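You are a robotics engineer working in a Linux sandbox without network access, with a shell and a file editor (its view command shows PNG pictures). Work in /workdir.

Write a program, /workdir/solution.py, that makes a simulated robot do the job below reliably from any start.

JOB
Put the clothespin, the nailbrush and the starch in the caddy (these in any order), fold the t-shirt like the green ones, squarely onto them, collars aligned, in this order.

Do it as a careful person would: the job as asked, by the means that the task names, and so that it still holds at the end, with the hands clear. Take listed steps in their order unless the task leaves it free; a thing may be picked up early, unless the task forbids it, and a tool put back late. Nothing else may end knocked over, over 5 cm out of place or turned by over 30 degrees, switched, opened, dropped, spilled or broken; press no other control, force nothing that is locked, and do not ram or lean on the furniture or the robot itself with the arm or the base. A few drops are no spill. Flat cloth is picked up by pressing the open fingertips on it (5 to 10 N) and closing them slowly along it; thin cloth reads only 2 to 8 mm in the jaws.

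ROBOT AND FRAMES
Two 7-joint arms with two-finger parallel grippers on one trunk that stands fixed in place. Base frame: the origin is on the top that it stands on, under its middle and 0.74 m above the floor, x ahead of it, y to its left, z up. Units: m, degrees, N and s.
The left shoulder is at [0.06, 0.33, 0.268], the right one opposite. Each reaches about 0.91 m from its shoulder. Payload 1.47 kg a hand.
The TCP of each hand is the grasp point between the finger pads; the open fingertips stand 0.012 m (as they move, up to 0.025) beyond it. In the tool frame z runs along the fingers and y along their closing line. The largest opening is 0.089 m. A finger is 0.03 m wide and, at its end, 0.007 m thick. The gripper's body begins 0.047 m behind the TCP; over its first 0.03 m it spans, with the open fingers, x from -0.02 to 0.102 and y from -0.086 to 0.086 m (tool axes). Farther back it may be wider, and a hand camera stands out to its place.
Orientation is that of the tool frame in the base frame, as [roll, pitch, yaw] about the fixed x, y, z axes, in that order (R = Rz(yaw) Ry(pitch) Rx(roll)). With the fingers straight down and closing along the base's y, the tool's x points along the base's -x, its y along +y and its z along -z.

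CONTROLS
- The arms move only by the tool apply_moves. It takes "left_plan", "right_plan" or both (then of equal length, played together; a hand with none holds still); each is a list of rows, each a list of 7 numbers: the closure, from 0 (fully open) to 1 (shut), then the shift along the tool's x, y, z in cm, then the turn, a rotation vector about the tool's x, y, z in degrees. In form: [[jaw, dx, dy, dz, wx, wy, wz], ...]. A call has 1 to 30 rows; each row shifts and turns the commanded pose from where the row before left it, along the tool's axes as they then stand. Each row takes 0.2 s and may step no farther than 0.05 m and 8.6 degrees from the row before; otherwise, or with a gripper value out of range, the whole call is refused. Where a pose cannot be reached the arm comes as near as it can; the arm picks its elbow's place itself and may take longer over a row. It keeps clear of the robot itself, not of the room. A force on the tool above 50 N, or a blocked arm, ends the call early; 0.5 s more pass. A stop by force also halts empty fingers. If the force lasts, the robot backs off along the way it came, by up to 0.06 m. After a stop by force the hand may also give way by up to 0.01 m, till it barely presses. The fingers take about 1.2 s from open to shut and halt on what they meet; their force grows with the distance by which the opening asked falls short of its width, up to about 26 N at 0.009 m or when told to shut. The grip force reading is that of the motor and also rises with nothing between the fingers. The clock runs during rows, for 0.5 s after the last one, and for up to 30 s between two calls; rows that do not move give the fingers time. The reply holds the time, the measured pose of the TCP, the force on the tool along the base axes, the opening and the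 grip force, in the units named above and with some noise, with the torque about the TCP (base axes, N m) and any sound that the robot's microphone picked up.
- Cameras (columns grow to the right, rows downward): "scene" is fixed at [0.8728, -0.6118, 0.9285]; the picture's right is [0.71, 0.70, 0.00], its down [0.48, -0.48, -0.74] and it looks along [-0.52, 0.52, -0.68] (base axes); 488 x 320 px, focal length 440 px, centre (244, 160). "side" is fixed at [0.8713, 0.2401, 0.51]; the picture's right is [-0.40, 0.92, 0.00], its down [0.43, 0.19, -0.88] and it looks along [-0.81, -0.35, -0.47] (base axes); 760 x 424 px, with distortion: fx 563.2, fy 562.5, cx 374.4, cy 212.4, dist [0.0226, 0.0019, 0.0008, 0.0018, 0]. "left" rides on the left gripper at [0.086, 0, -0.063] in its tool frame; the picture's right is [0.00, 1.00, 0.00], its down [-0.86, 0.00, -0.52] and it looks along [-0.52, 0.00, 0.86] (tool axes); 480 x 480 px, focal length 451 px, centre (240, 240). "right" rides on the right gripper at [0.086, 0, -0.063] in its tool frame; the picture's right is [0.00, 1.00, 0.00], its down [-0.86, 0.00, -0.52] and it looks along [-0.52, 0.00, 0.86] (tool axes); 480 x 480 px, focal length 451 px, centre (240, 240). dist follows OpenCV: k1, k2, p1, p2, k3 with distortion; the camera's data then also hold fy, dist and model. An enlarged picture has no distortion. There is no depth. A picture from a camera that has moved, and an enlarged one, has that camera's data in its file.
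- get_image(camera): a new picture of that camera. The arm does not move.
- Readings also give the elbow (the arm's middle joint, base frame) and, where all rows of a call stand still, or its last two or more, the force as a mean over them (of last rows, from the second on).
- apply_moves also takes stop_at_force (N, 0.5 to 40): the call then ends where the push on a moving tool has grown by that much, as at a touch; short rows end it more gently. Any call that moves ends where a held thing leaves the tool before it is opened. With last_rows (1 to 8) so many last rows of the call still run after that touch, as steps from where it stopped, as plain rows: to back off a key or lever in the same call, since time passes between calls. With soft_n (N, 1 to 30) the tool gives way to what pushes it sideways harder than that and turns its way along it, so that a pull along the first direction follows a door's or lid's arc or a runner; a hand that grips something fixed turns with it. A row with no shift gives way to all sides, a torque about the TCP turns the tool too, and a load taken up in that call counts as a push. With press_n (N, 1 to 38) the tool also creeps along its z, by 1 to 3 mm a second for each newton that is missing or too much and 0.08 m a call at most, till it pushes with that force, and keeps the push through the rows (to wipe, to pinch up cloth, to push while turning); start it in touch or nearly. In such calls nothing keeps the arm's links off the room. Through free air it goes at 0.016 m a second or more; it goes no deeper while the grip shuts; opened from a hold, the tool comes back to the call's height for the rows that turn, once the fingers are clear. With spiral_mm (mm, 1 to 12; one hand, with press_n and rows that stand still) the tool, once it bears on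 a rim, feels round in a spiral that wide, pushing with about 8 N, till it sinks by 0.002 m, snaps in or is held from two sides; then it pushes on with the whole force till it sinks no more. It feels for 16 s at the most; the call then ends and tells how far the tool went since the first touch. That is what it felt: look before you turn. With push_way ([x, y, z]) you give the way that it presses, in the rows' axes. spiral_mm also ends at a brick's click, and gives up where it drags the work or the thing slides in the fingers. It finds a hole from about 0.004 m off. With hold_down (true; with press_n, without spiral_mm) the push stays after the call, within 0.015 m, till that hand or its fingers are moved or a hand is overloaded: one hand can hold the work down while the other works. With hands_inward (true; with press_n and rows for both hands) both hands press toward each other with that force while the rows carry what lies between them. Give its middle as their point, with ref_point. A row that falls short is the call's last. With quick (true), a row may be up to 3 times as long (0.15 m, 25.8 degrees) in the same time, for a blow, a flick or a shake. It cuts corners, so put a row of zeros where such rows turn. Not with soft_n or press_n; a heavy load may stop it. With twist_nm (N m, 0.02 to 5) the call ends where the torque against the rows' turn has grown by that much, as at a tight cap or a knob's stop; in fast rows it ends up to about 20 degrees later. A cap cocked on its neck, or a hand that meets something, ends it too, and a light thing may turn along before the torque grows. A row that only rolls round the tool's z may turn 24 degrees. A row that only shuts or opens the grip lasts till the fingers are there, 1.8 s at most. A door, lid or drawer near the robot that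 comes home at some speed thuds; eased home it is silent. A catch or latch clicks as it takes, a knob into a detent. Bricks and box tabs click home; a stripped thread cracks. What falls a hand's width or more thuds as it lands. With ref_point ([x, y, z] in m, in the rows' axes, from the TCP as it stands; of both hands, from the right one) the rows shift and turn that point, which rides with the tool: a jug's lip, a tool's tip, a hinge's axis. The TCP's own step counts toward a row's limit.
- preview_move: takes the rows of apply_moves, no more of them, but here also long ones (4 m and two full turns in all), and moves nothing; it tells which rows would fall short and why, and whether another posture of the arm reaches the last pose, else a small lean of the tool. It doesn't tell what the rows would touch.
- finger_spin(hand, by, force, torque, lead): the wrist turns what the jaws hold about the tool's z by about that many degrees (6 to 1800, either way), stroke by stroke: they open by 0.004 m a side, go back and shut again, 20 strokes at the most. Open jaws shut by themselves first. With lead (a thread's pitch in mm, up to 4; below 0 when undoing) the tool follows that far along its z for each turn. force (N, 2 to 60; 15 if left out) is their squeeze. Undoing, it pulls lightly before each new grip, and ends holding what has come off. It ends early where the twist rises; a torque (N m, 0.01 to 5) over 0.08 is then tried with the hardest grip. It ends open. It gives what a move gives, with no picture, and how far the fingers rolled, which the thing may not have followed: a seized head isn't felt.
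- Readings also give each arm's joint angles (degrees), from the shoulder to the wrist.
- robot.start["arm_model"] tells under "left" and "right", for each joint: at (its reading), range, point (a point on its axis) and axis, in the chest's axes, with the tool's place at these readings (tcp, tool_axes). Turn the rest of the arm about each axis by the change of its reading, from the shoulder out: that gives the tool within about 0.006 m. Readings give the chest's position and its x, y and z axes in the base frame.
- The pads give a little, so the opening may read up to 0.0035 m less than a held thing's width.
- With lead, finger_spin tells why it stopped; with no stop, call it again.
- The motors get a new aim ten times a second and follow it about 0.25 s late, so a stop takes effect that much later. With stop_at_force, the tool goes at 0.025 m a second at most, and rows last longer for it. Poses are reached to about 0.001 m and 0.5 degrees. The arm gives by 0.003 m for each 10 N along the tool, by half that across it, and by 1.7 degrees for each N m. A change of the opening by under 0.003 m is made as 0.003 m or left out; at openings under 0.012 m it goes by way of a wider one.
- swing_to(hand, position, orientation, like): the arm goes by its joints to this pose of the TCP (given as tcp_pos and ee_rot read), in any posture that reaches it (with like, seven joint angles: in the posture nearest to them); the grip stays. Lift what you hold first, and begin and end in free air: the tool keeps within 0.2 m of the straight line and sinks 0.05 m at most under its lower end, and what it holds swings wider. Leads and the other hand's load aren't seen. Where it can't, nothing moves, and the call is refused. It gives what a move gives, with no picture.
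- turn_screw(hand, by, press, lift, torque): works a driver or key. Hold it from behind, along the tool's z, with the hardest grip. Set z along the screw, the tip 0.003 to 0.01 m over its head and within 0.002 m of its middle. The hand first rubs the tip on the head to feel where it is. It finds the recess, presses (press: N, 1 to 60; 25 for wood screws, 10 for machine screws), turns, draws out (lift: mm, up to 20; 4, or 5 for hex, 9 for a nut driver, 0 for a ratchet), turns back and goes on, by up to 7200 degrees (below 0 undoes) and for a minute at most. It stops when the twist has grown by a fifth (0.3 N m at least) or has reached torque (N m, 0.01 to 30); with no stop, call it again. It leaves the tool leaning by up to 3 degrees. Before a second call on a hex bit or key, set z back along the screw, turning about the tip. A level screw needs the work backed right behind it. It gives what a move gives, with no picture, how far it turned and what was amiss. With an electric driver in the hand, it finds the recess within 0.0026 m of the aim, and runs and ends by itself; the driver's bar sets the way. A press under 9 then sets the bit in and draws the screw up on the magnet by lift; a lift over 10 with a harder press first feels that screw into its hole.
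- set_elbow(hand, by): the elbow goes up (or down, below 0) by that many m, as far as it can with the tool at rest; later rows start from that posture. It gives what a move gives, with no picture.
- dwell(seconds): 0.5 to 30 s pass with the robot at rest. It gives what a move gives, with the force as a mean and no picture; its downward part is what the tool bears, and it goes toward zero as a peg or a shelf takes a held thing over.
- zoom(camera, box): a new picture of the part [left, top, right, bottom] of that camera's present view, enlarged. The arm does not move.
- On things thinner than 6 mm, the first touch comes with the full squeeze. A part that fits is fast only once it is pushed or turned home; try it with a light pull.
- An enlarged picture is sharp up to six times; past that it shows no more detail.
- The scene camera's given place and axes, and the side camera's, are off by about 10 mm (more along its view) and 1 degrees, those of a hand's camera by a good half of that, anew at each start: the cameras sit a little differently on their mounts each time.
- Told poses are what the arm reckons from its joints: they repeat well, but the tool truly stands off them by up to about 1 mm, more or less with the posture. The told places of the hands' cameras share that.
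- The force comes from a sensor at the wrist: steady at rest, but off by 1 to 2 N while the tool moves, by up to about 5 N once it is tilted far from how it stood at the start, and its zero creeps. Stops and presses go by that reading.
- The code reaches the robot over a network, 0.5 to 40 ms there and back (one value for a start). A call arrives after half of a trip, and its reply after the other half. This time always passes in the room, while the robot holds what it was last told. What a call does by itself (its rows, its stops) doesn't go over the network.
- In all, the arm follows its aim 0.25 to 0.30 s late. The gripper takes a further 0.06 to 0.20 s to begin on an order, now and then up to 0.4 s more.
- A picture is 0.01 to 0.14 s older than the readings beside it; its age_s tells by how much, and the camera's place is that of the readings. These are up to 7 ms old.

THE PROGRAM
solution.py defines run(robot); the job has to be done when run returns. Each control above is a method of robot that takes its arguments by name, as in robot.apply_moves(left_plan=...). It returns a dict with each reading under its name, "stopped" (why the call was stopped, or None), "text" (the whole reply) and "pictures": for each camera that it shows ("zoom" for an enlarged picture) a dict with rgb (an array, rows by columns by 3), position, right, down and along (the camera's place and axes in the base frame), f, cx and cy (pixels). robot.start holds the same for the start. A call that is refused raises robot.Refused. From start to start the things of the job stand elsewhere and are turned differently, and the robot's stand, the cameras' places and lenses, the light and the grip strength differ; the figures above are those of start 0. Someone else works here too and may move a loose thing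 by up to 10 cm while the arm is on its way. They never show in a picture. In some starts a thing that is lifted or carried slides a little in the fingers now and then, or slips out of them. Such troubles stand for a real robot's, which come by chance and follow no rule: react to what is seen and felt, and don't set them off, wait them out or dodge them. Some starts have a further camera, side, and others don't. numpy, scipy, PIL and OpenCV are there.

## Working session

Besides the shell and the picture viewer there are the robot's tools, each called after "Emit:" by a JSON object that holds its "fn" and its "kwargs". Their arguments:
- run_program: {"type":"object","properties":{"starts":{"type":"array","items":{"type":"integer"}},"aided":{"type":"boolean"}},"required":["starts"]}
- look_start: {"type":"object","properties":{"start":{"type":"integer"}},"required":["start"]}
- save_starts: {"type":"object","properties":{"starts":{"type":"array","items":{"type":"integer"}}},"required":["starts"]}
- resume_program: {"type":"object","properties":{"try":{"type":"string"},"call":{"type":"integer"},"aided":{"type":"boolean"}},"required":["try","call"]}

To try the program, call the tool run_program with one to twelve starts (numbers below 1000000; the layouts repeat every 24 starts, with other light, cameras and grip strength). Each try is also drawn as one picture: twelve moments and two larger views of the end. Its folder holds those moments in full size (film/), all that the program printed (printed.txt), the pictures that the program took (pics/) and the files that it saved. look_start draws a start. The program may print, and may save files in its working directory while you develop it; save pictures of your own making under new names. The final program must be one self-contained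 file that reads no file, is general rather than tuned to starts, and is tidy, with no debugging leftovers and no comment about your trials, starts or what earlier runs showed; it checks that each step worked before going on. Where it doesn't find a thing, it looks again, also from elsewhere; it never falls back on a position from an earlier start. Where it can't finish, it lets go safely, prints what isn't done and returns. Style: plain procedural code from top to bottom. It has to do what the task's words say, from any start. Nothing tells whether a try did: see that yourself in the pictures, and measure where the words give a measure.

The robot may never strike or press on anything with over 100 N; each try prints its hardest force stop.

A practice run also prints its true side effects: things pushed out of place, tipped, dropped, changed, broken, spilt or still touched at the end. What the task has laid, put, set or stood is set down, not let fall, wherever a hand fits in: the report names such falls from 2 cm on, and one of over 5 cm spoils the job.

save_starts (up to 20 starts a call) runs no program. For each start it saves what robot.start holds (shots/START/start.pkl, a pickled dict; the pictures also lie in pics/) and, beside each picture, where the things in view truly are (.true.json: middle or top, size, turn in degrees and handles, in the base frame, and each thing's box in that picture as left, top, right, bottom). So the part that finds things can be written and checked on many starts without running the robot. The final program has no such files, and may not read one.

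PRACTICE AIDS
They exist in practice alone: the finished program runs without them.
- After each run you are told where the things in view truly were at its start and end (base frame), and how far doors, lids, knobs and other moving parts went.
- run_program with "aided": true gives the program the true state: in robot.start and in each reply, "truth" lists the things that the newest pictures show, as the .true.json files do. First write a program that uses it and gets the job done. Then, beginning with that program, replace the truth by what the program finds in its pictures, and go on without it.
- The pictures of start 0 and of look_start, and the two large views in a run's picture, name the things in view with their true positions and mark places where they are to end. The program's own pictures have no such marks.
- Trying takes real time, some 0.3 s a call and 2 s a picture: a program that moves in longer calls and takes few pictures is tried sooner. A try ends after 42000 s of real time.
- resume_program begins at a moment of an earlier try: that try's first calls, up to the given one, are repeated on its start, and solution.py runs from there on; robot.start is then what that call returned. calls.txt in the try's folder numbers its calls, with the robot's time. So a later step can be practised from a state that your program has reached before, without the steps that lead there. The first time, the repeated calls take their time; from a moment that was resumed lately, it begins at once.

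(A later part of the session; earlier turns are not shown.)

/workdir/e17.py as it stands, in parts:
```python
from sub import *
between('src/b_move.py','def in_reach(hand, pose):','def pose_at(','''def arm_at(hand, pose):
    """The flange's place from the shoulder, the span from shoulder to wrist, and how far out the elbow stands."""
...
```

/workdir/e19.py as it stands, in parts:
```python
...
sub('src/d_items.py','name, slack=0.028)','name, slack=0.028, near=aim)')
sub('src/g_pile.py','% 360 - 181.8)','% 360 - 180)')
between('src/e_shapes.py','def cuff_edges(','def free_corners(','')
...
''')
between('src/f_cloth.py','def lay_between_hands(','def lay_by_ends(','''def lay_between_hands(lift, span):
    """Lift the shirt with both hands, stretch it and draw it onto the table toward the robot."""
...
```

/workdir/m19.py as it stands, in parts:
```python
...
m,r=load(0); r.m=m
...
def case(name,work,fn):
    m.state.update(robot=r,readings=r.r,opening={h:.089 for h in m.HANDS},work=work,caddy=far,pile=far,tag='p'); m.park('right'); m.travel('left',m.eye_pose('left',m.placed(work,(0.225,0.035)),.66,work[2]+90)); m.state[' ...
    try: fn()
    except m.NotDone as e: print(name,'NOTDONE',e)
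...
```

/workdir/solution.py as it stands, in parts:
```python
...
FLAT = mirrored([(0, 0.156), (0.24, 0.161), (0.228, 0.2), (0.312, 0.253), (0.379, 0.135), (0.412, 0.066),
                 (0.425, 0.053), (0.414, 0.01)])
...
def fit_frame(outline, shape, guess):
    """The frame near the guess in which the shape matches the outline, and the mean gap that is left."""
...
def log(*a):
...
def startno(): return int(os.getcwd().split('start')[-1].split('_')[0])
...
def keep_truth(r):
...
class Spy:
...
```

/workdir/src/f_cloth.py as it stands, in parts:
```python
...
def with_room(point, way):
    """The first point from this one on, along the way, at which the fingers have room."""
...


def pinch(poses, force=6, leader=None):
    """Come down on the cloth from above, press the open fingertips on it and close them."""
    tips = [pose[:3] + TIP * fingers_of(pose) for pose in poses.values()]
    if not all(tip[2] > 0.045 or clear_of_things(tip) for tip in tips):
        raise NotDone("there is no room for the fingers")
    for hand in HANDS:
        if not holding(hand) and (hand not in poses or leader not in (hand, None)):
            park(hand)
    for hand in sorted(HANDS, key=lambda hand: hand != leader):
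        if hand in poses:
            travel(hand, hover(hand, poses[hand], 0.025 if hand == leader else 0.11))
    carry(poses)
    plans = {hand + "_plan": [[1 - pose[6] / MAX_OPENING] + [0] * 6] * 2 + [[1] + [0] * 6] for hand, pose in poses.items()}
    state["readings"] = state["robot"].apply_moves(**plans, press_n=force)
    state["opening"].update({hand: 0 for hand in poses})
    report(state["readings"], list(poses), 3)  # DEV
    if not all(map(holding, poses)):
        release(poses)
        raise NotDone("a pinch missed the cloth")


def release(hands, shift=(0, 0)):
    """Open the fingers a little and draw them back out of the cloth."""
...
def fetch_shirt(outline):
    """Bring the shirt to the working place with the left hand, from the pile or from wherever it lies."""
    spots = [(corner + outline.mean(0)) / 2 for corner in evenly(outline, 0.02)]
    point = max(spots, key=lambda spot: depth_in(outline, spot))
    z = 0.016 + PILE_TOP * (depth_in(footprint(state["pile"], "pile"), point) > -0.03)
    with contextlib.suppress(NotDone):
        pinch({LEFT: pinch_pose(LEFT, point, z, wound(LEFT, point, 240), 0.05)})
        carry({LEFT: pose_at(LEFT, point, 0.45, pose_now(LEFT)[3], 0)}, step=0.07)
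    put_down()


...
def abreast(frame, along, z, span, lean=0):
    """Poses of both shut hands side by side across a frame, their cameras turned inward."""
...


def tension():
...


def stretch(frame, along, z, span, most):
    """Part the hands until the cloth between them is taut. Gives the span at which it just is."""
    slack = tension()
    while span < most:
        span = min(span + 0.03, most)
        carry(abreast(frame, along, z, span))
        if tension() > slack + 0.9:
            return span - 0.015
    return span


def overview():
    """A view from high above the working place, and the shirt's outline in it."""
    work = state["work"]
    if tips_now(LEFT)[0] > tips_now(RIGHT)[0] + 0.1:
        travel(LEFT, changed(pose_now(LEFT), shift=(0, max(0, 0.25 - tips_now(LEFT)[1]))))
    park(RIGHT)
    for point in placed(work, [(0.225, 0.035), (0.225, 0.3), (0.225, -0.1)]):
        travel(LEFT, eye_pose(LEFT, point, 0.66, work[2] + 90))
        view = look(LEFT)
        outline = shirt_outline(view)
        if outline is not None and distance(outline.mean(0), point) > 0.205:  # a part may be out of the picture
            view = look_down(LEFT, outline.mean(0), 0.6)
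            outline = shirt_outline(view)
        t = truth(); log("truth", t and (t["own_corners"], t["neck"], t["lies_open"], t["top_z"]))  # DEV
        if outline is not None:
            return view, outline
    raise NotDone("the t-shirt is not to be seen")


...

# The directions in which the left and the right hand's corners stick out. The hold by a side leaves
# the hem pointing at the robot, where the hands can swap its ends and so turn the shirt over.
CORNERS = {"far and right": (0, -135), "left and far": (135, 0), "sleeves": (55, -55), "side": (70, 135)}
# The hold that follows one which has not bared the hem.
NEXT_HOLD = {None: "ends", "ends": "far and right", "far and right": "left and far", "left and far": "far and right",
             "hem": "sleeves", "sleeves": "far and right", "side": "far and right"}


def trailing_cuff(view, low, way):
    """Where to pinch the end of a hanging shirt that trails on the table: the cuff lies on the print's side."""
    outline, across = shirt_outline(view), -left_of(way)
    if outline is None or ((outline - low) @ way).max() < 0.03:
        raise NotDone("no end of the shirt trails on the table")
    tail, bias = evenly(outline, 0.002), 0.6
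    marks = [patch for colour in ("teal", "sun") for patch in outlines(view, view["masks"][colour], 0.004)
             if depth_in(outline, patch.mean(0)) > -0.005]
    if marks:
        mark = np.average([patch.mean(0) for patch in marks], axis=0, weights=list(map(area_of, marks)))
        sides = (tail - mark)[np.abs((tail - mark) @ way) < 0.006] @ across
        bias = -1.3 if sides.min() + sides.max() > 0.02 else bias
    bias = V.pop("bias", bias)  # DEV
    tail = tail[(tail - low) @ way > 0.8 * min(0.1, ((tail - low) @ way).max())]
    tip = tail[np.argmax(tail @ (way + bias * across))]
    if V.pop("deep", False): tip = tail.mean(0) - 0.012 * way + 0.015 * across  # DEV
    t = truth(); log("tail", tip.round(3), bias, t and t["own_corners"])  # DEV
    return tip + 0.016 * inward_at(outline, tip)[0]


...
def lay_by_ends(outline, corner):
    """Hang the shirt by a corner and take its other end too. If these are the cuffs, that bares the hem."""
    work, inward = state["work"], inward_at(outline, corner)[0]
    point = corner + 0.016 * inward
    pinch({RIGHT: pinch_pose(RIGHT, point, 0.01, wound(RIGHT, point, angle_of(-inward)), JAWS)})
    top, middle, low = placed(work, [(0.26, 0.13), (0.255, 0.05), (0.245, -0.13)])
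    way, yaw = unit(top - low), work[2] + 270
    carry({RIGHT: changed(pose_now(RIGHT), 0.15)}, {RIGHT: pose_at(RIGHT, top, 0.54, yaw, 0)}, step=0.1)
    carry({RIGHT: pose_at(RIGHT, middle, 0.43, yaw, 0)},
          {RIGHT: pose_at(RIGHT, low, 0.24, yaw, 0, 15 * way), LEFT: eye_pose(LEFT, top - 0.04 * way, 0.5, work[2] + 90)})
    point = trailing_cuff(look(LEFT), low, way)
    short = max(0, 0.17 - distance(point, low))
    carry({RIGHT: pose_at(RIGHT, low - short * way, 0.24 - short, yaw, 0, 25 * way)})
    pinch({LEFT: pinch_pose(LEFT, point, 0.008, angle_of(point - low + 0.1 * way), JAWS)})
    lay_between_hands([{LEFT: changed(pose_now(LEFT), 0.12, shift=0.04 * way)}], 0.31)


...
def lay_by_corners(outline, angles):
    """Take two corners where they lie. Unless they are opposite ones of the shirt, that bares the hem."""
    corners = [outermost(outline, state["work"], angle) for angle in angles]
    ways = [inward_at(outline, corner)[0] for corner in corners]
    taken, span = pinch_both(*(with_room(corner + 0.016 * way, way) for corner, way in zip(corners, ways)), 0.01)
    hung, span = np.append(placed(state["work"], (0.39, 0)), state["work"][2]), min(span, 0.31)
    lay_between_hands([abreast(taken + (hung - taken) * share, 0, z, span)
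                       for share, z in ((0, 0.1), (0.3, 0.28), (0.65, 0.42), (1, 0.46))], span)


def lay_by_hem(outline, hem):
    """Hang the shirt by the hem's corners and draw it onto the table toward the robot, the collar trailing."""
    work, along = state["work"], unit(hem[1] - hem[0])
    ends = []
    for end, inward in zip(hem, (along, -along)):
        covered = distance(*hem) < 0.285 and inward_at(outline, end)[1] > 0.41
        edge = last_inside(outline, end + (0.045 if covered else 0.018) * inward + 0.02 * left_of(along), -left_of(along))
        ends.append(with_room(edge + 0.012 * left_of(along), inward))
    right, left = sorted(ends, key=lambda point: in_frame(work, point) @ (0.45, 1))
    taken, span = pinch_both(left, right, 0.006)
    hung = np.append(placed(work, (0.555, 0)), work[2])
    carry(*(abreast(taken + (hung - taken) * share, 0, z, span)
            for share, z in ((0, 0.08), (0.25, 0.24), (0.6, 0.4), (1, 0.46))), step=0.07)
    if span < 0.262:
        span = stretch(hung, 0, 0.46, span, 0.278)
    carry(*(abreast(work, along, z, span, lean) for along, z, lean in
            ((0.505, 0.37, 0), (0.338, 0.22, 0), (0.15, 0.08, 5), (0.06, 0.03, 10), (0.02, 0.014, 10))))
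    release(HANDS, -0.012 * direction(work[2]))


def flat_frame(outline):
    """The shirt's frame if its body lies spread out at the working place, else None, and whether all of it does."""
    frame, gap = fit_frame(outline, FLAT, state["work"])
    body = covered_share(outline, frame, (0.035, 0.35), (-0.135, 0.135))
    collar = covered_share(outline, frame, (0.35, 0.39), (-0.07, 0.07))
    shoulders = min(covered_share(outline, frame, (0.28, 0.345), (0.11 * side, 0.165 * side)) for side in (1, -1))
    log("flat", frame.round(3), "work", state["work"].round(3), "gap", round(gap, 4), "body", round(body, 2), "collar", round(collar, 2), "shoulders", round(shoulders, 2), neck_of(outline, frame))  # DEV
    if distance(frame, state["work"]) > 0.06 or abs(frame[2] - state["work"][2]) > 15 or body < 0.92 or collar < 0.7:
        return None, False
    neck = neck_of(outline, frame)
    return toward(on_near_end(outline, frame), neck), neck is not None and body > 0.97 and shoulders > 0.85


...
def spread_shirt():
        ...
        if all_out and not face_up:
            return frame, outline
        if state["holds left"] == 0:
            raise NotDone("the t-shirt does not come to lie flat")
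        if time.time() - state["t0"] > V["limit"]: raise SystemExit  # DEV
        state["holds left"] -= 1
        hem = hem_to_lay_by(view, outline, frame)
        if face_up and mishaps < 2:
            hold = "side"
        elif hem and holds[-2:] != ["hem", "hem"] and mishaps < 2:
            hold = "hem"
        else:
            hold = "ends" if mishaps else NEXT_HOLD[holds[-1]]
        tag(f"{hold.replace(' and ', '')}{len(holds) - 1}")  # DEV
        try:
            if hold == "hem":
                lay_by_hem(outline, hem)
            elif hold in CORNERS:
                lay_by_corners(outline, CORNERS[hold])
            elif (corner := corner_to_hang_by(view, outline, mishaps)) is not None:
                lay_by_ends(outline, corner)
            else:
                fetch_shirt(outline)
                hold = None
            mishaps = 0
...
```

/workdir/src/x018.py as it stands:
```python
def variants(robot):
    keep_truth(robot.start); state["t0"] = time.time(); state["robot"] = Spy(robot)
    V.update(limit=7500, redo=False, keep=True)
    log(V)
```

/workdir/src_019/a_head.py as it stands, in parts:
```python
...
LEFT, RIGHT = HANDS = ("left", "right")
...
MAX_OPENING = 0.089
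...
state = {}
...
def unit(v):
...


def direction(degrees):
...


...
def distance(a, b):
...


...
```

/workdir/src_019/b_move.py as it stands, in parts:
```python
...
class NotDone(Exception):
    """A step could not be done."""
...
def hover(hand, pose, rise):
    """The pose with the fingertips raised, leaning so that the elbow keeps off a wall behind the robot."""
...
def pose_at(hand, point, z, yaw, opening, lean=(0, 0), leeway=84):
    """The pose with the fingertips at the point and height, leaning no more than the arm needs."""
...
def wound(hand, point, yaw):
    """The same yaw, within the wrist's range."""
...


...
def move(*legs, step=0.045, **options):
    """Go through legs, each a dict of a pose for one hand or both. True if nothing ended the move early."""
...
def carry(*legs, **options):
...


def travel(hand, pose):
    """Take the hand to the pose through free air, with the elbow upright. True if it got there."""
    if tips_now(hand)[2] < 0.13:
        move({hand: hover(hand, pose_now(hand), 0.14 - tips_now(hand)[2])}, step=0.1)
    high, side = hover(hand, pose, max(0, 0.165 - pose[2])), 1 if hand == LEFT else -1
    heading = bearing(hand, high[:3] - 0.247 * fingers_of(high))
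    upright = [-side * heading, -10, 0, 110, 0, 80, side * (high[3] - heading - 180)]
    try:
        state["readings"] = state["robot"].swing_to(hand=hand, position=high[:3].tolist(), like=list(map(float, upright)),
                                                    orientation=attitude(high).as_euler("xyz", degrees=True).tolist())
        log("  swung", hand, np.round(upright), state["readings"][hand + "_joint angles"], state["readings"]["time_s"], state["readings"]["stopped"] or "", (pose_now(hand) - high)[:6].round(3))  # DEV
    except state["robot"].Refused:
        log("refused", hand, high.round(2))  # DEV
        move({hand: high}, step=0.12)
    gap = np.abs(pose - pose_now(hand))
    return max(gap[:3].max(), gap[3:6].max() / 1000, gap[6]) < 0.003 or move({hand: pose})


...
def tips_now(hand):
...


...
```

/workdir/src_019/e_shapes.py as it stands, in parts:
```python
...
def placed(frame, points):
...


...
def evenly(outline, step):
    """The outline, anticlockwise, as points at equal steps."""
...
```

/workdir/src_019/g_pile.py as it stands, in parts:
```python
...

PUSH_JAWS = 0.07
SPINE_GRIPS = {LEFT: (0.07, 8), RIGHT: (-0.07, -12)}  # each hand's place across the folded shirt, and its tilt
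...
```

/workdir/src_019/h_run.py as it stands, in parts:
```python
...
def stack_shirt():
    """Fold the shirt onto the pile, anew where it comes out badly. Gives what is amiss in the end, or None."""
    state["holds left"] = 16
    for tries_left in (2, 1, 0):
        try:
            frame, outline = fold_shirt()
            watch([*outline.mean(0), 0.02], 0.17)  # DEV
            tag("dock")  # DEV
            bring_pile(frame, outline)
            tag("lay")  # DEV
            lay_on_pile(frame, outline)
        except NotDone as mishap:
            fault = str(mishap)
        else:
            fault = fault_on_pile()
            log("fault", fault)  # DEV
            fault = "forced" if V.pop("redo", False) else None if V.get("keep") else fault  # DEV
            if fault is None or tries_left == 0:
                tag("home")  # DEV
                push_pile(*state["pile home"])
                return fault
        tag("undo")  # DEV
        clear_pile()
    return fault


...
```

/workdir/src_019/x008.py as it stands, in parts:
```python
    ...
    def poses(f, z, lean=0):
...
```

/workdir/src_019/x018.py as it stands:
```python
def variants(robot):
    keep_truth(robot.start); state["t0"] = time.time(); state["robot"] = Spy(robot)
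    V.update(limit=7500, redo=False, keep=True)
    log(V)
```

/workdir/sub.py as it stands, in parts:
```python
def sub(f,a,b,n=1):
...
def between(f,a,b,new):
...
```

```bash
cd /workdir; cat > e21.py <<'E'
from sub import *
f='src/f_cloth.py'
sub('src/b_move.py','''        move({hand: high}, step=0.12)
    gap =''','''        move({hand: high}, stop_at_force=12)
    if state["readings"]["stopped"]:
        return False
    gap =''')
sub(f,'def pinch(poses, force=6, leader=None):','def pinch(poses, force=6, leader=None, rows=2):')
sub(f,'''        if hand in poses:
            travel(hand, hover(hand, poses[hand], 0.025 if hand == leader else 0.11))
''','''        if hand in poses and not travel(hand, hover(hand, poses[hand], 0.025 if hand == leader else 0.11)):
            raise NotDone(f"the {hand} hand does not get to the cloth")
''')
sub(f,'''    plans = {hand + "_plan": [[1 - pose[6] / MAX_OPENING] + [0] * 6] * 2 + [[1] + [0] * 6] for hand, pose in poses.items()}
''','''    plans = {hand + "_plan": [[closure] + [0] * 6 for closure in [1 - pose[6] / MAX_OPENING] * rows + [1]]
             for hand, pose in poses.items()}
''')
sub(f,'press the open fingertips on it and close them."""','press the open fingertips on it for some rows and close them."""')
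sub(f,'wound(LEFT, point, 240), 0.05)})','wound(LEFT, point, 240), 0.05)}, rows=8)')
between(f,'    slack = tension()\n','def overview','''    taut = min(tension(), 1) + 0.9
    while tension() < taut:
        if span >= most:
            return span
        span = min(span + 0.03, most)
        carry(abreast(frame, along, z, span))
    return span - 0.015


''')
between(f,'# The directions in which the left','def trailing_cuff','''# The directions in which the left and the right hand's corners stick out.
CORNERS = {"far and right": (0, -135), "left and far": (135, 0), "sleeves": (55, -55)}
# Where and how turned the shirt hangs by its hem, and the hands' way down from there: back, height and lean.
# Laid crosswise, the hem is next taken with the hands swapped, which turns the shirt over.
HEM_LAYS = {
    "hem": ((0.555, 0), 0, [(0.05, 0.37, 0), (0.217, 0.22, 0), (0.405, 0.08, 5), (0.495, 0.03, 10), (0.535, 0.014, 10)]),
    "crosswise": ((0.26, 0.11), 90, [(0, 0.24, 0), (0.09, 0.13, 0), (0.19, 0.035, 10), (0.23, 0.014, 10)]),
}
# The hold that follows one which has not bared the hem.
NEXT_HOLD = {None: "ends", "ends": "far and right", "far and right": "left and far", "left and far": "far and right",
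             "hem": "sleeves", "sleeves": "far and right", "crosswise": "left and far"}


''')
sub(f,'''    short = max(0, 0.17 - distance(point, low))
    carry({RIGHT: pose_at(RIGHT, low - short * way, 0.24 - short, yaw, 0, 25 * way)})
''','''    if distance(point, low) < 0.11:
        raise NotDone("the hands would be in each other's way")
    short = max(0, 0.175 - distance(point, low))
    carry({RIGHT: pose_at(RIGHT, low + short * unit(low - point), 0.24 - short, yaw, 0, 25 * way)})
''')
sub(f,'shift=0.04 * way)}], 0.31)','shift=0.04 * way)}], min(0.31, 2 * distance(point, low)))')
sub(f,'with_room(corner + 0.016 * way, way) for corner, way in zip(corners, ways)), 0.01)','with_room(corner + 0.024 * way, way) for corner, way in zip(corners, ways)), 0.008)')
sub(f,'''def lay_by_hem(outline, hem):
    """Hang the shirt by the hem's corners and draw it onto the table toward the robot, the collar trailing."""''','''def lay_by_hem(outline, hem, place, turn, descent):
    """Hang the shirt by the hem's corners and draw it onto the table, the collar trailing."""''')
sub(f,'hung = np.append(placed(work, (0.555, 0)), work[2])','hung = np.append(placed(work, place), work[2] + turn)')
between(f,'    carry(*(abreast(work, along, z, span, lean) for','def flat_frame','''    carry(*(abreast(hung, -back, z, span, lean) for back, z, lean in descent))
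    release(HANDS, -0.012 * direction(hung[2]))


''')
sub(f,'hold = "side"','hold = "crosswise"')
sub(f,'''            if hold == "hem":
                lay_by_hem(outline, hem)''','''            if hold in HEM_LAYS:
                lay_by_hem(outline, hem, *HEM_LAYS[hold])''')
sub('src/g_pile.py','PUSH_JAWS = 0.07','PUSH_JAWS = 0.07')
sub('src/h_run.py','state["holds left"] = 16','state["holds left"] = 26')
E
python3 e21.py; ./b.sh h_run.py x018.py
cat > m21.py <<'E'
exec(open('/workdir/m19.py').read().split("for f,hs in")[0])
for work in ([.082,-.018,-4.5],[.13,0,5],[.1,.02,-5],[.15,-.02,0],[.09,-.04,4]):
  work=np.array(work); P=m.placed(work,m.FLAT)
  case(f'cross {work}',work,lambda:m.lay_by_hem(m.evenly(P,.002),tuple(m.placed(work,[(0,.156),(0,-.156)])),*m.HEM_LAYS['crosswise']))
  print(m.tips_now('left').round(2),m.tips_now('right').round(2))
  P=m.placed(work,[(0.105,-.135),(0.415,-.135),(0.415,.15),(.105,.15)])
  case(f'after {work}',work,lambda:m.lay_by_hem(m.evenly(P,.002),(P[0],P[1]),*m.HEM_LAYS['hem']))
E
python3 m21.py; ls /tmp/mock* 2>/dev/null; sed -n '/^def load/,$p' mock1.py
```

```text
  WARN cross [ 0.082 -0.018 -4.5  ] arms cam cam (np.float64(0.011), ([0.11, 0.12, 0.21], [0.16, -0.13, 0.21]))
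  WARN cross [ 0.082 -0.018 -4.5  ] J7 right (-169, array([ 0.48, -0.01,  0.18]))
  WARN cross [ 0.082 -0.018 -4.5  ] arms hand fore (np.float64(0.013), ([0.19, -0.17, 0.15], [0.47, -0.19, 0.15]))
[ 0.19 -0.16  0.12] [ 0.47 -0.19  0.12]
  WARN p J7 right (-187, array([ 0.47, -0.19,  0.16]))
  WARN p arms hand fore (np.float64(0.017), ([0.19, -0.17, 0.15], [0.47, -0.19, 0.16]))
  WARN cross [0.13 0.   5.  ] arms cam cam (np.float64(0.027), ([0.13, 0.14, 0.16], [0.19, -0.12, 0.16]))
  WARN cross [0.13 0.   5.  ] J7 right (-168, array([0.53, 0.  , 0.11]))
  WARN cross [0.13 0.   5.  ] arms hand fore (np.float64(-0.004), ([0.26, -0.13, 0.15], [0.54, -0.11, 0.15]))
[ 0.26 -0.13  0.12] [ 0.54 -0.1   0.12]
  WARN cross [ 0.1   0.02 -5.  ] arms cam cam (np.float64(0.012), ([0.13, 0.16, 0.21], [0.18, -0.1, 0.21]))
  WARN cross [ 0.1   0.02 -5.  ] J7 right (-170, array([ 0.49, -0.07,  0.08]))
  WARN cross [ 0.1   0.02 -5.  ] arms hand fore (np.float64(0.027), ([0.21, -0.13, 0.15], [0.48, -0.16, 0.15]))
[ 0.21 -0.13  0.12] [ 0.48 -0.15  0.12]
  WARN cross [ 0.15 -0.02  0.  ] J7 right (-169, array([ 0.55, -0.08,  0.08]))
  WARN cross [ 0.15 -0.02  0.  ] arms hand fore (np.float64(-0.006), ([0.27, -0.16, 0.15], [0.55, -0.16, 0.15]))
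[ 0.27 -0.16  0.12] [ 0.55 -0.16  0.12]
  WARN cross [ 0.09 -0.04  4.  ] arms cam cam (np.float64(0.025), ([0.1, 0.1, 0.16], [0.15, -0.15, 0.16]))
  WARN cross [ 0.09 -0.04  4.  ] J7 right (-170, array([ 0.49, -0.04,  0.11]))
  WARN cross [ 0.09 -0.04  4.  ] arms hand fore (np.float64(-0.005), ([0.22, -0.17, 0.15], [0.5, -0.15, 0.15]))
[ 0.22 -0.17  0.12] [ 0.5  -0.15  0.12]
def load(k,path='/workdir/solution.py'):
    d=f'/tmp/m_start{k}'; os.system(f'rm -rf {d}'); os.makedirs(d); os.chdir(d)
    sp=importlib.util.spec_from_file_location('sol',path); m=importlib.util.module_from_spec(sp); sp.loader.exec_module(m)
    r=Robot(k); r.m=m; return m,r
```

```bash
cd /workdir; cat > e21b.py <<'E'
from sub import *
f='src/f_cloth.py'
between(f,'# Where and how turned the shirt hangs','# The hold that follows','''# The hem's way down onto the working place: along, across, turn, height and lean.
# Laid crosswise, the hem is next taken with the hands swapped, which turns the shirt over.
HEM_WAYS = {
    "hem": [(0.505, 0, 0, 0.37, 0), (0.338, 0, 0, 0.22, 0), (0.15, 0, 0, 0.08, 5), (0.06, 0, 0, 0.03, 10),
            (0.02, 0, 0, 0.014, 10)],
    "crosswise": [(0.4, 0.07, 45, 0.46, 0), (0.26, 0.14, 90, 0.46, 0), (0.26, 0.14, 90, 0.21, 0),
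                  (0.26, 0.07, 90, 0.12, 0), (0.26, -0.01, 90, 0.035, 10), (0.26, -0.05, 90, 0.014, 10)],
}
''')
sub(f,'def lay_by_hem(outline, hem, place, turn, descent):','def lay_by_hem(outline, hem, way_down):')
sub(f,'hung = np.append(placed(work, place), work[2] + turn)','hung = np.append(placed(work, (0.555, 0)), work[2])')
between(f,'    carry(*(abreast(hung, -back','def flat_frame','''    carry(*(abreast(np.append(placed(work, place), work[2] + turn), 0, z, span, lean) for *place, turn, z, lean in way_down))
    release(HANDS, -0.012 * direction(work[2] + way_down[-1][2]))


''')
sub(f,'''            if hold in HEM_LAYS:
                lay_by_hem(outline, hem, *HEM_LAYS[hold])''','''            if hold in HEM_WAYS:
                lay_by_hem(outline, hem, HEM_WAYS[hold])''')
E
python3 e21b.py; ./b.sh h_run.py x018.py
sed -i "s/\*m.HEM_LAYS/m.HEM_WAYS/; s/(0.105,-.135),(0.415,-.135)/(0.105,-.06),(0.415,-.06)/" m21.py; python3 m21.py; grep -n "^  \[cross" /tmp/m_start0/log.txt | tail -8 | cut -c1-200
```

```text
  WARN cross [ 0.082 -0.018 -4.5  ] arms cam cam (np.float64(0.019), ([0.11, 0.12, 0.1], [0.08, -0.15, 0.1]))
  WARN cross [ 0.082 -0.018 -4.5  ] J7 right (-169, array([ 0.48, -0.01,  0.12]))
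[ 0.2  -0.09  0.12] [ 0.47 -0.12  0.12]
  WARN p J7 right (-179, array([ 0.47, -0.12,  0.16]))
  WARN cross [0.13 0.   5.  ] arms cam cam (np.float64(0.029), ([0.13, 0.13, 0.1], [0.16, -0.13, 0.1]))
  WARN cross [0.13 0.   5.  ] J7 right (-168, array([0.53, 0.  , 0.05]))
  WARN cross [0.13 0.   5.  ] arms hand fore (np.float64(0.02), ([0.26, -0.06, 0.15], [0.53, -0.04, 0.15]))
[ 0.26 -0.06  0.12] [ 0.53 -0.03  0.12]
  WARN p arms hand fore (np.float64(0.024), ([0.26, -0.06, 0.15], [0.53, -0.04, 0.16]))
  WARN cross [ 0.1   0.02 -5.  ] arms cam cam (np.float64(0.022), ([0.13, 0.15, 0.1], [0.1, -0.11, 0.1]))
  WARN cross [ 0.1   0.02 -5.  ] J7 right (-170, array([ 0.49, -0.07,  0.04]))
[ 0.22 -0.06  0.12] [ 0.49 -0.08  0.12]
  WARN cross [ 0.15 -0.02  0.  ] arms cam cam (np.float64(0.029), ([0.32, 0.13, 0.49], [0.57, 0.06, 0.48]))
  WARN cross [ 0.15 -0.02  0.  ] J7 right (-168, array([ 0.55, -0.07,  0.04]))
  WARN cross [ 0.15 -0.02  0.  ] arms hand fore (np.float64(0.018), ([0.27, -0.09, 0.15], [0.55, -0.09, 0.15]))
[ 0.27 -0.09  0.12] [ 0.55 -0.09  0.12]
  WARN cross [ 0.09 -0.04  4.  ] J7 right (-168, array([ 0.49, -0.03,  0.06]))
  WARN cross [ 0.09 -0.04  4.  ] arms cam cam (np.float64(0.03), ([0.28, 0.13, 0.49], [0.52, 0.05, 0.48]))
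  WARN cross [ 0.09 -0.04  4.  ] arms hand fore (np.float64(0.019), ([0.22, -0.1, 0.15], [0.49, -0.08, 0.15]))
[ 0.22 -0.1   0.12] [ 0.49 -0.08  0.12]
93:  [cross [ 0.15 -0.02  0.  ]] rows 4 t 129.1 real 0 l [0.272, -0.087, 0.124] [180, 0, 10] F[0.0, -0.0, 0.0] o0.026000000000000002 g0.0 e0.07 r [0.548, -0.087, 0.124] [360, 0, 10] F[-0.0, 0.0, -0.0]
113:  [cross [ 0.09 -0.04  4.  ]] rows 1 t 151.1 real 0 l [0.092, 0.099, 0.116] [94, -24, 0] F[8.3, -15.2, 2.9] o0.034 g0.0 e0.07 
115:  [cross [ 0.09 -0.04  4.  ]] rows 1 t 152.5 real 0 r [0.111, -0.177, 0.119] [274, -26, -12] F[-0.0, 0.0, -0.0] o0.034 g0.0 e0.08 
116:  [cross [ 0.09 -0.04  4.  ]] rows 4 t 153.8 real 0 l [0.092, 0.099, 0.006] [94, 0, 0] F[0.0, -0.0, 0.0] o0.034 g0.0 e0.07 r [0.111, -0.177, 0.009] [274, 1, -12] F[-0.0, 0.0, -0.0] o0.034 g0.0 e0.
117:  [cross [ 0.09 -0.04  4.  ]] rows 3 t 154.9 real 0 l [0.092, 0.099, 0.006] [94, 0, 0] F[0.0, -0.0, 0.0] o0.004 g0.0 e0.07 r [0.111, -0.177, 0.009] [274, 1, -12] F[-0.0, 0.0, -0.0] o0.004 g0.0 e0.
118:  [cross [ 0.09 -0.04  4.  ]] rows 14 t 158.2 real 0 l [0.634, 0.136, 0.46] [94, 20, -7] F[0.0, -0.0, -0.0] o0.004 g0.0 e0.07 r [0.653, -0.139, 0.46] [274, 23, 7] F[-0.0, 0.0, 0.0] o0.004 g0.0 e0.
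119:  [cross [ 0.09 -0.04  4.  ]] rows 30 t 164.7 real 0 l [0.215, -0.081, 0.014] [184, -1, 10] F[0.0, 0.0, -0.0] o0.004 g0.0 e0.07 r [0.491, -0.062, 0.014] [364, -1, 10] F[-0.0, -0.0, 0.0] o0.004 g0.
120:  [cross [ 0.09 -0.04  4.  ]] rows 4 t 166.0 real 0 l [0.216, -0.099, 0.124] [184, -1, 10] F[0.0, 0.0, -0.0] o0.026000000000000002 g0.0 e0.07 r [0.492, -0.079, 0.124] [364, -1, 10] F[-0.0, -0.0, 0
```

```bash
cd /workdir; python3 - <<'E'
from sub import *
between('src/f_cloth.py','    "crosswise": [(0.4','}\n# The hold','''    "crosswise": [(0.4, 0.07, 45, 0.46, 0), (0.25, 0.15, 90, 0.46, 0), (0.25, 0.15, 90, 0.21, 0),
                  (0.25, 0.08, 90, 0.12, 0), (0.25, 0, 90, 0.035, 5), (0.25, -0.04, 90, 0.014, 5)],
''')
sub('src/f_cloth.py','''    frame, gap = fit_frame(outline, FLAT, state["work"])''','''    frame = fit_frame(outline, FLAT, state["work"])[0]''')
sub('src/f_cloth.py','"gap", round(gap, 4), ','')
E
cat > strip.py <<'E'
#!/usr/bin/env python3
# builds the final program from src/ without the DEV lines
import re,ast,sys,builtins
parts='a_head b_move c_see e_shapes d_items f_cloth g_pile h_run'.split()
s='\n\n\n'.join('\n'.join(l for l in open(f'/workdir/src/{p}.py').read().split('\n') if not l.endswith('# DEV')).strip('\n') for p in parts)+'\n'
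s=re.sub(r'\n{4,}','\n\n\n',s)
out=sys.argv[1] if len(sys.argv)>1 else '/workdir/solution.py'
open(out,'w').write(s); t=ast.parse(s)
loads={n.id for n in ast.walk(t) if isinstance(n,ast.Name) and isinstance(n.ctx,ast.Load)}
stores={n.id for n in ast.walk(t) if isinstance(n,ast.Name) and isinstance(n.ctx,ast.Store)}|{n.name for n in ast.walk(t) if isinstance(n,(ast.FunctionDef,ast.ClassDef))}|{a.arg for n in ast.walk(t) if isinstance(n,ast.arguments) for a in n.args+n.kwonlyargs+[x for x in(n.vararg,n.kwarg) if x]}|{(a.asname or a.name) for n in ast.walk(t) if isinstance(n,(ast.Import,ast.ImportFrom)) for a in n.names}|{n.name for n in ast.walk(t) if isinstance(n,ast.ExceptHandler) and n.name}
print('undefined',loads-stores-set(dir(builtins))); print('unused',stores-loads-{'run','_'})
for f in ast.walk(t):
    if isinstance(f,ast.FunctionDef):
        l={n.id for n in ast.walk(f) if isinstance(n,ast.Name) and isinstance(n.ctx,ast.Load)}; st={n.id for n in ast.walk(f) if isinstance(n,ast.Name) and isinstance(n.ctx,ast.Store)}|{a.arg for a in f.args.args}
        if st-l-{'_'}: print('unused in',f.name,st-l-{'_'})
print(len(s.split('\n')),'lines; longer than 120:',[i+1 for i,l in enumerate(s.split('\n')) if len(l)>120])
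E
chmod +x strip.py; ./strip.py /tmp/final.py; ./b.sh h_run.py x018.py; python3 m21.py | grep -v J7; python3 m13.py 0 3 9 2>&1 | cut -c1-250
```

```text
undefined set()
unused set()
1449 lines; longer than 120: [195, 208, 235, 403, 517, 1021, 1059, 1068, 1164, 1168, 1228, 1321]
  WARN cross [ 0.082 -0.018 -4.5  ] arms cam cam (np.float64(0.019), ([0.11, 0.12, 0.1], [0.08, -0.15, 0.1]))
[ 0.19 -0.08  0.12] [ 0.46 -0.1   0.12]
  WARN cross [0.13 0.   5.  ] arms cam cam (np.float64(0.029), ([0.13, 0.13, 0.1], [0.16, -0.13, 0.1]))
[ 0.25 -0.04  0.12] [ 0.52 -0.02  0.12]
  WARN cross [ 0.1   0.02 -5.  ] arms cam cam (np.float64(0.022), ([0.13, 0.15, 0.1], [0.1, -0.11, 0.1]))
[ 0.21 -0.04  0.12] [ 0.48 -0.07  0.12]
  WARN cross [ 0.15 -0.02  0.  ] arms cam cam (np.float64(0.03), ([0.32, 0.14, 0.49], [0.56, 0.07, 0.48]))
[ 0.26 -0.07  0.12] [ 0.54 -0.07  0.12]
[ 0.21 -0.09  0.12] [ 0.48 -0.07  0.12]
0
room [0.08  0.    0.069] [ 0.038 -0.181]|corner [0.015 0.052]|corner [ 0.016 -0.053]|fault None|
3
  WARN side1 arms fore hand (np.float64(0.024), ([0.4, -0.08, 0.15], [0.15, -0.02, 0.15]))
  WARN lay arms grip cam (np.float64(0.016), ([0.27, 0.29, 0.29], [0.32, 0.16, 0.29]))
room [ 0.083 -0.019 -3.908] [0. 0.]|corner [0.014 0.051]|corner [ 0.016 -0.054]|fault None|
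9
  WARN side1 arms fore hand (np.float64(0.026), ([0.41, -0.09, 0.15], [0.17, -0.04, 0.15]))
room [ 0.095 -0.033 -0.041] [-0.012 -0.059]|corner [0.015 0.052]|corner [ 0.016 -0.052]|fault None|
```

```bash
cd /workdir; cat > src/x021.py <<'E'
V = {}
def variants(robot):
    keep_truth(robot.start); state["t0"] = time.time(); state["robot"] = Spy(robot)
    V.update(limit=11000, flip=startno() in (823, 830, 818, 831))
    log(V)
E
./b.sh h_run.py x021.py; grep -n "truth" solution.py | cut -c1-170; rm -rf src_021; cp -r src src_021
```

```text
728:    log("pick", name, thing["middle"].round(4), round(angle_of(thing["axis"]), 1), truth(name))  # DEV
812:        log("slid", target.round(3), state["caddy"]["middle"].round(3), truth("caddy"))  # DEV
824:            log("pile", state["pile"]["frame"].round(3), pile["middle"].round(3), round(pile["misfit"], 3), truth("folded green t-shirt"))  # DEV
970:        t = truth(); log("truth", t and (t["own_corners"], t["neck"], t["lies_open"], t["top_z"]))  # DEV
1009:    t = truth(); log("tail", tip.round(3), bias, t and t["own_corners"])  # DEV
1391:def truth(name='yellow t-shirt'):
1392:    return state.setdefault('truth',{}).get(name)
1393:def keep_truth(r):
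1394:    for t in r.get('truth') or []: state.setdefault('truth',{})[t['name']]=t
1395:    g=[(t['centre'],t['yaw']) for t in r.get('truth') or [] if 'green' in t['name']]
1402:    pickle.dump(dict(r,state={k:v for k,v in state['readings'].items() if k not in('pictures','truth','arm_model')},mount=state['mount']),open(f"{state['n']:02d}_{st
1407:        r=s.r.get_image(camera=camera); keep_truth(r); save(r,camera); return r
1417:            try: r=state['robot'].zoom(camera=cam,box=box); keep_truth(r); save(r,name+cam)
1536:    keep_truth(robot.start); state["t0"] = time.time(); state["robot"] = Spy(robot)
```

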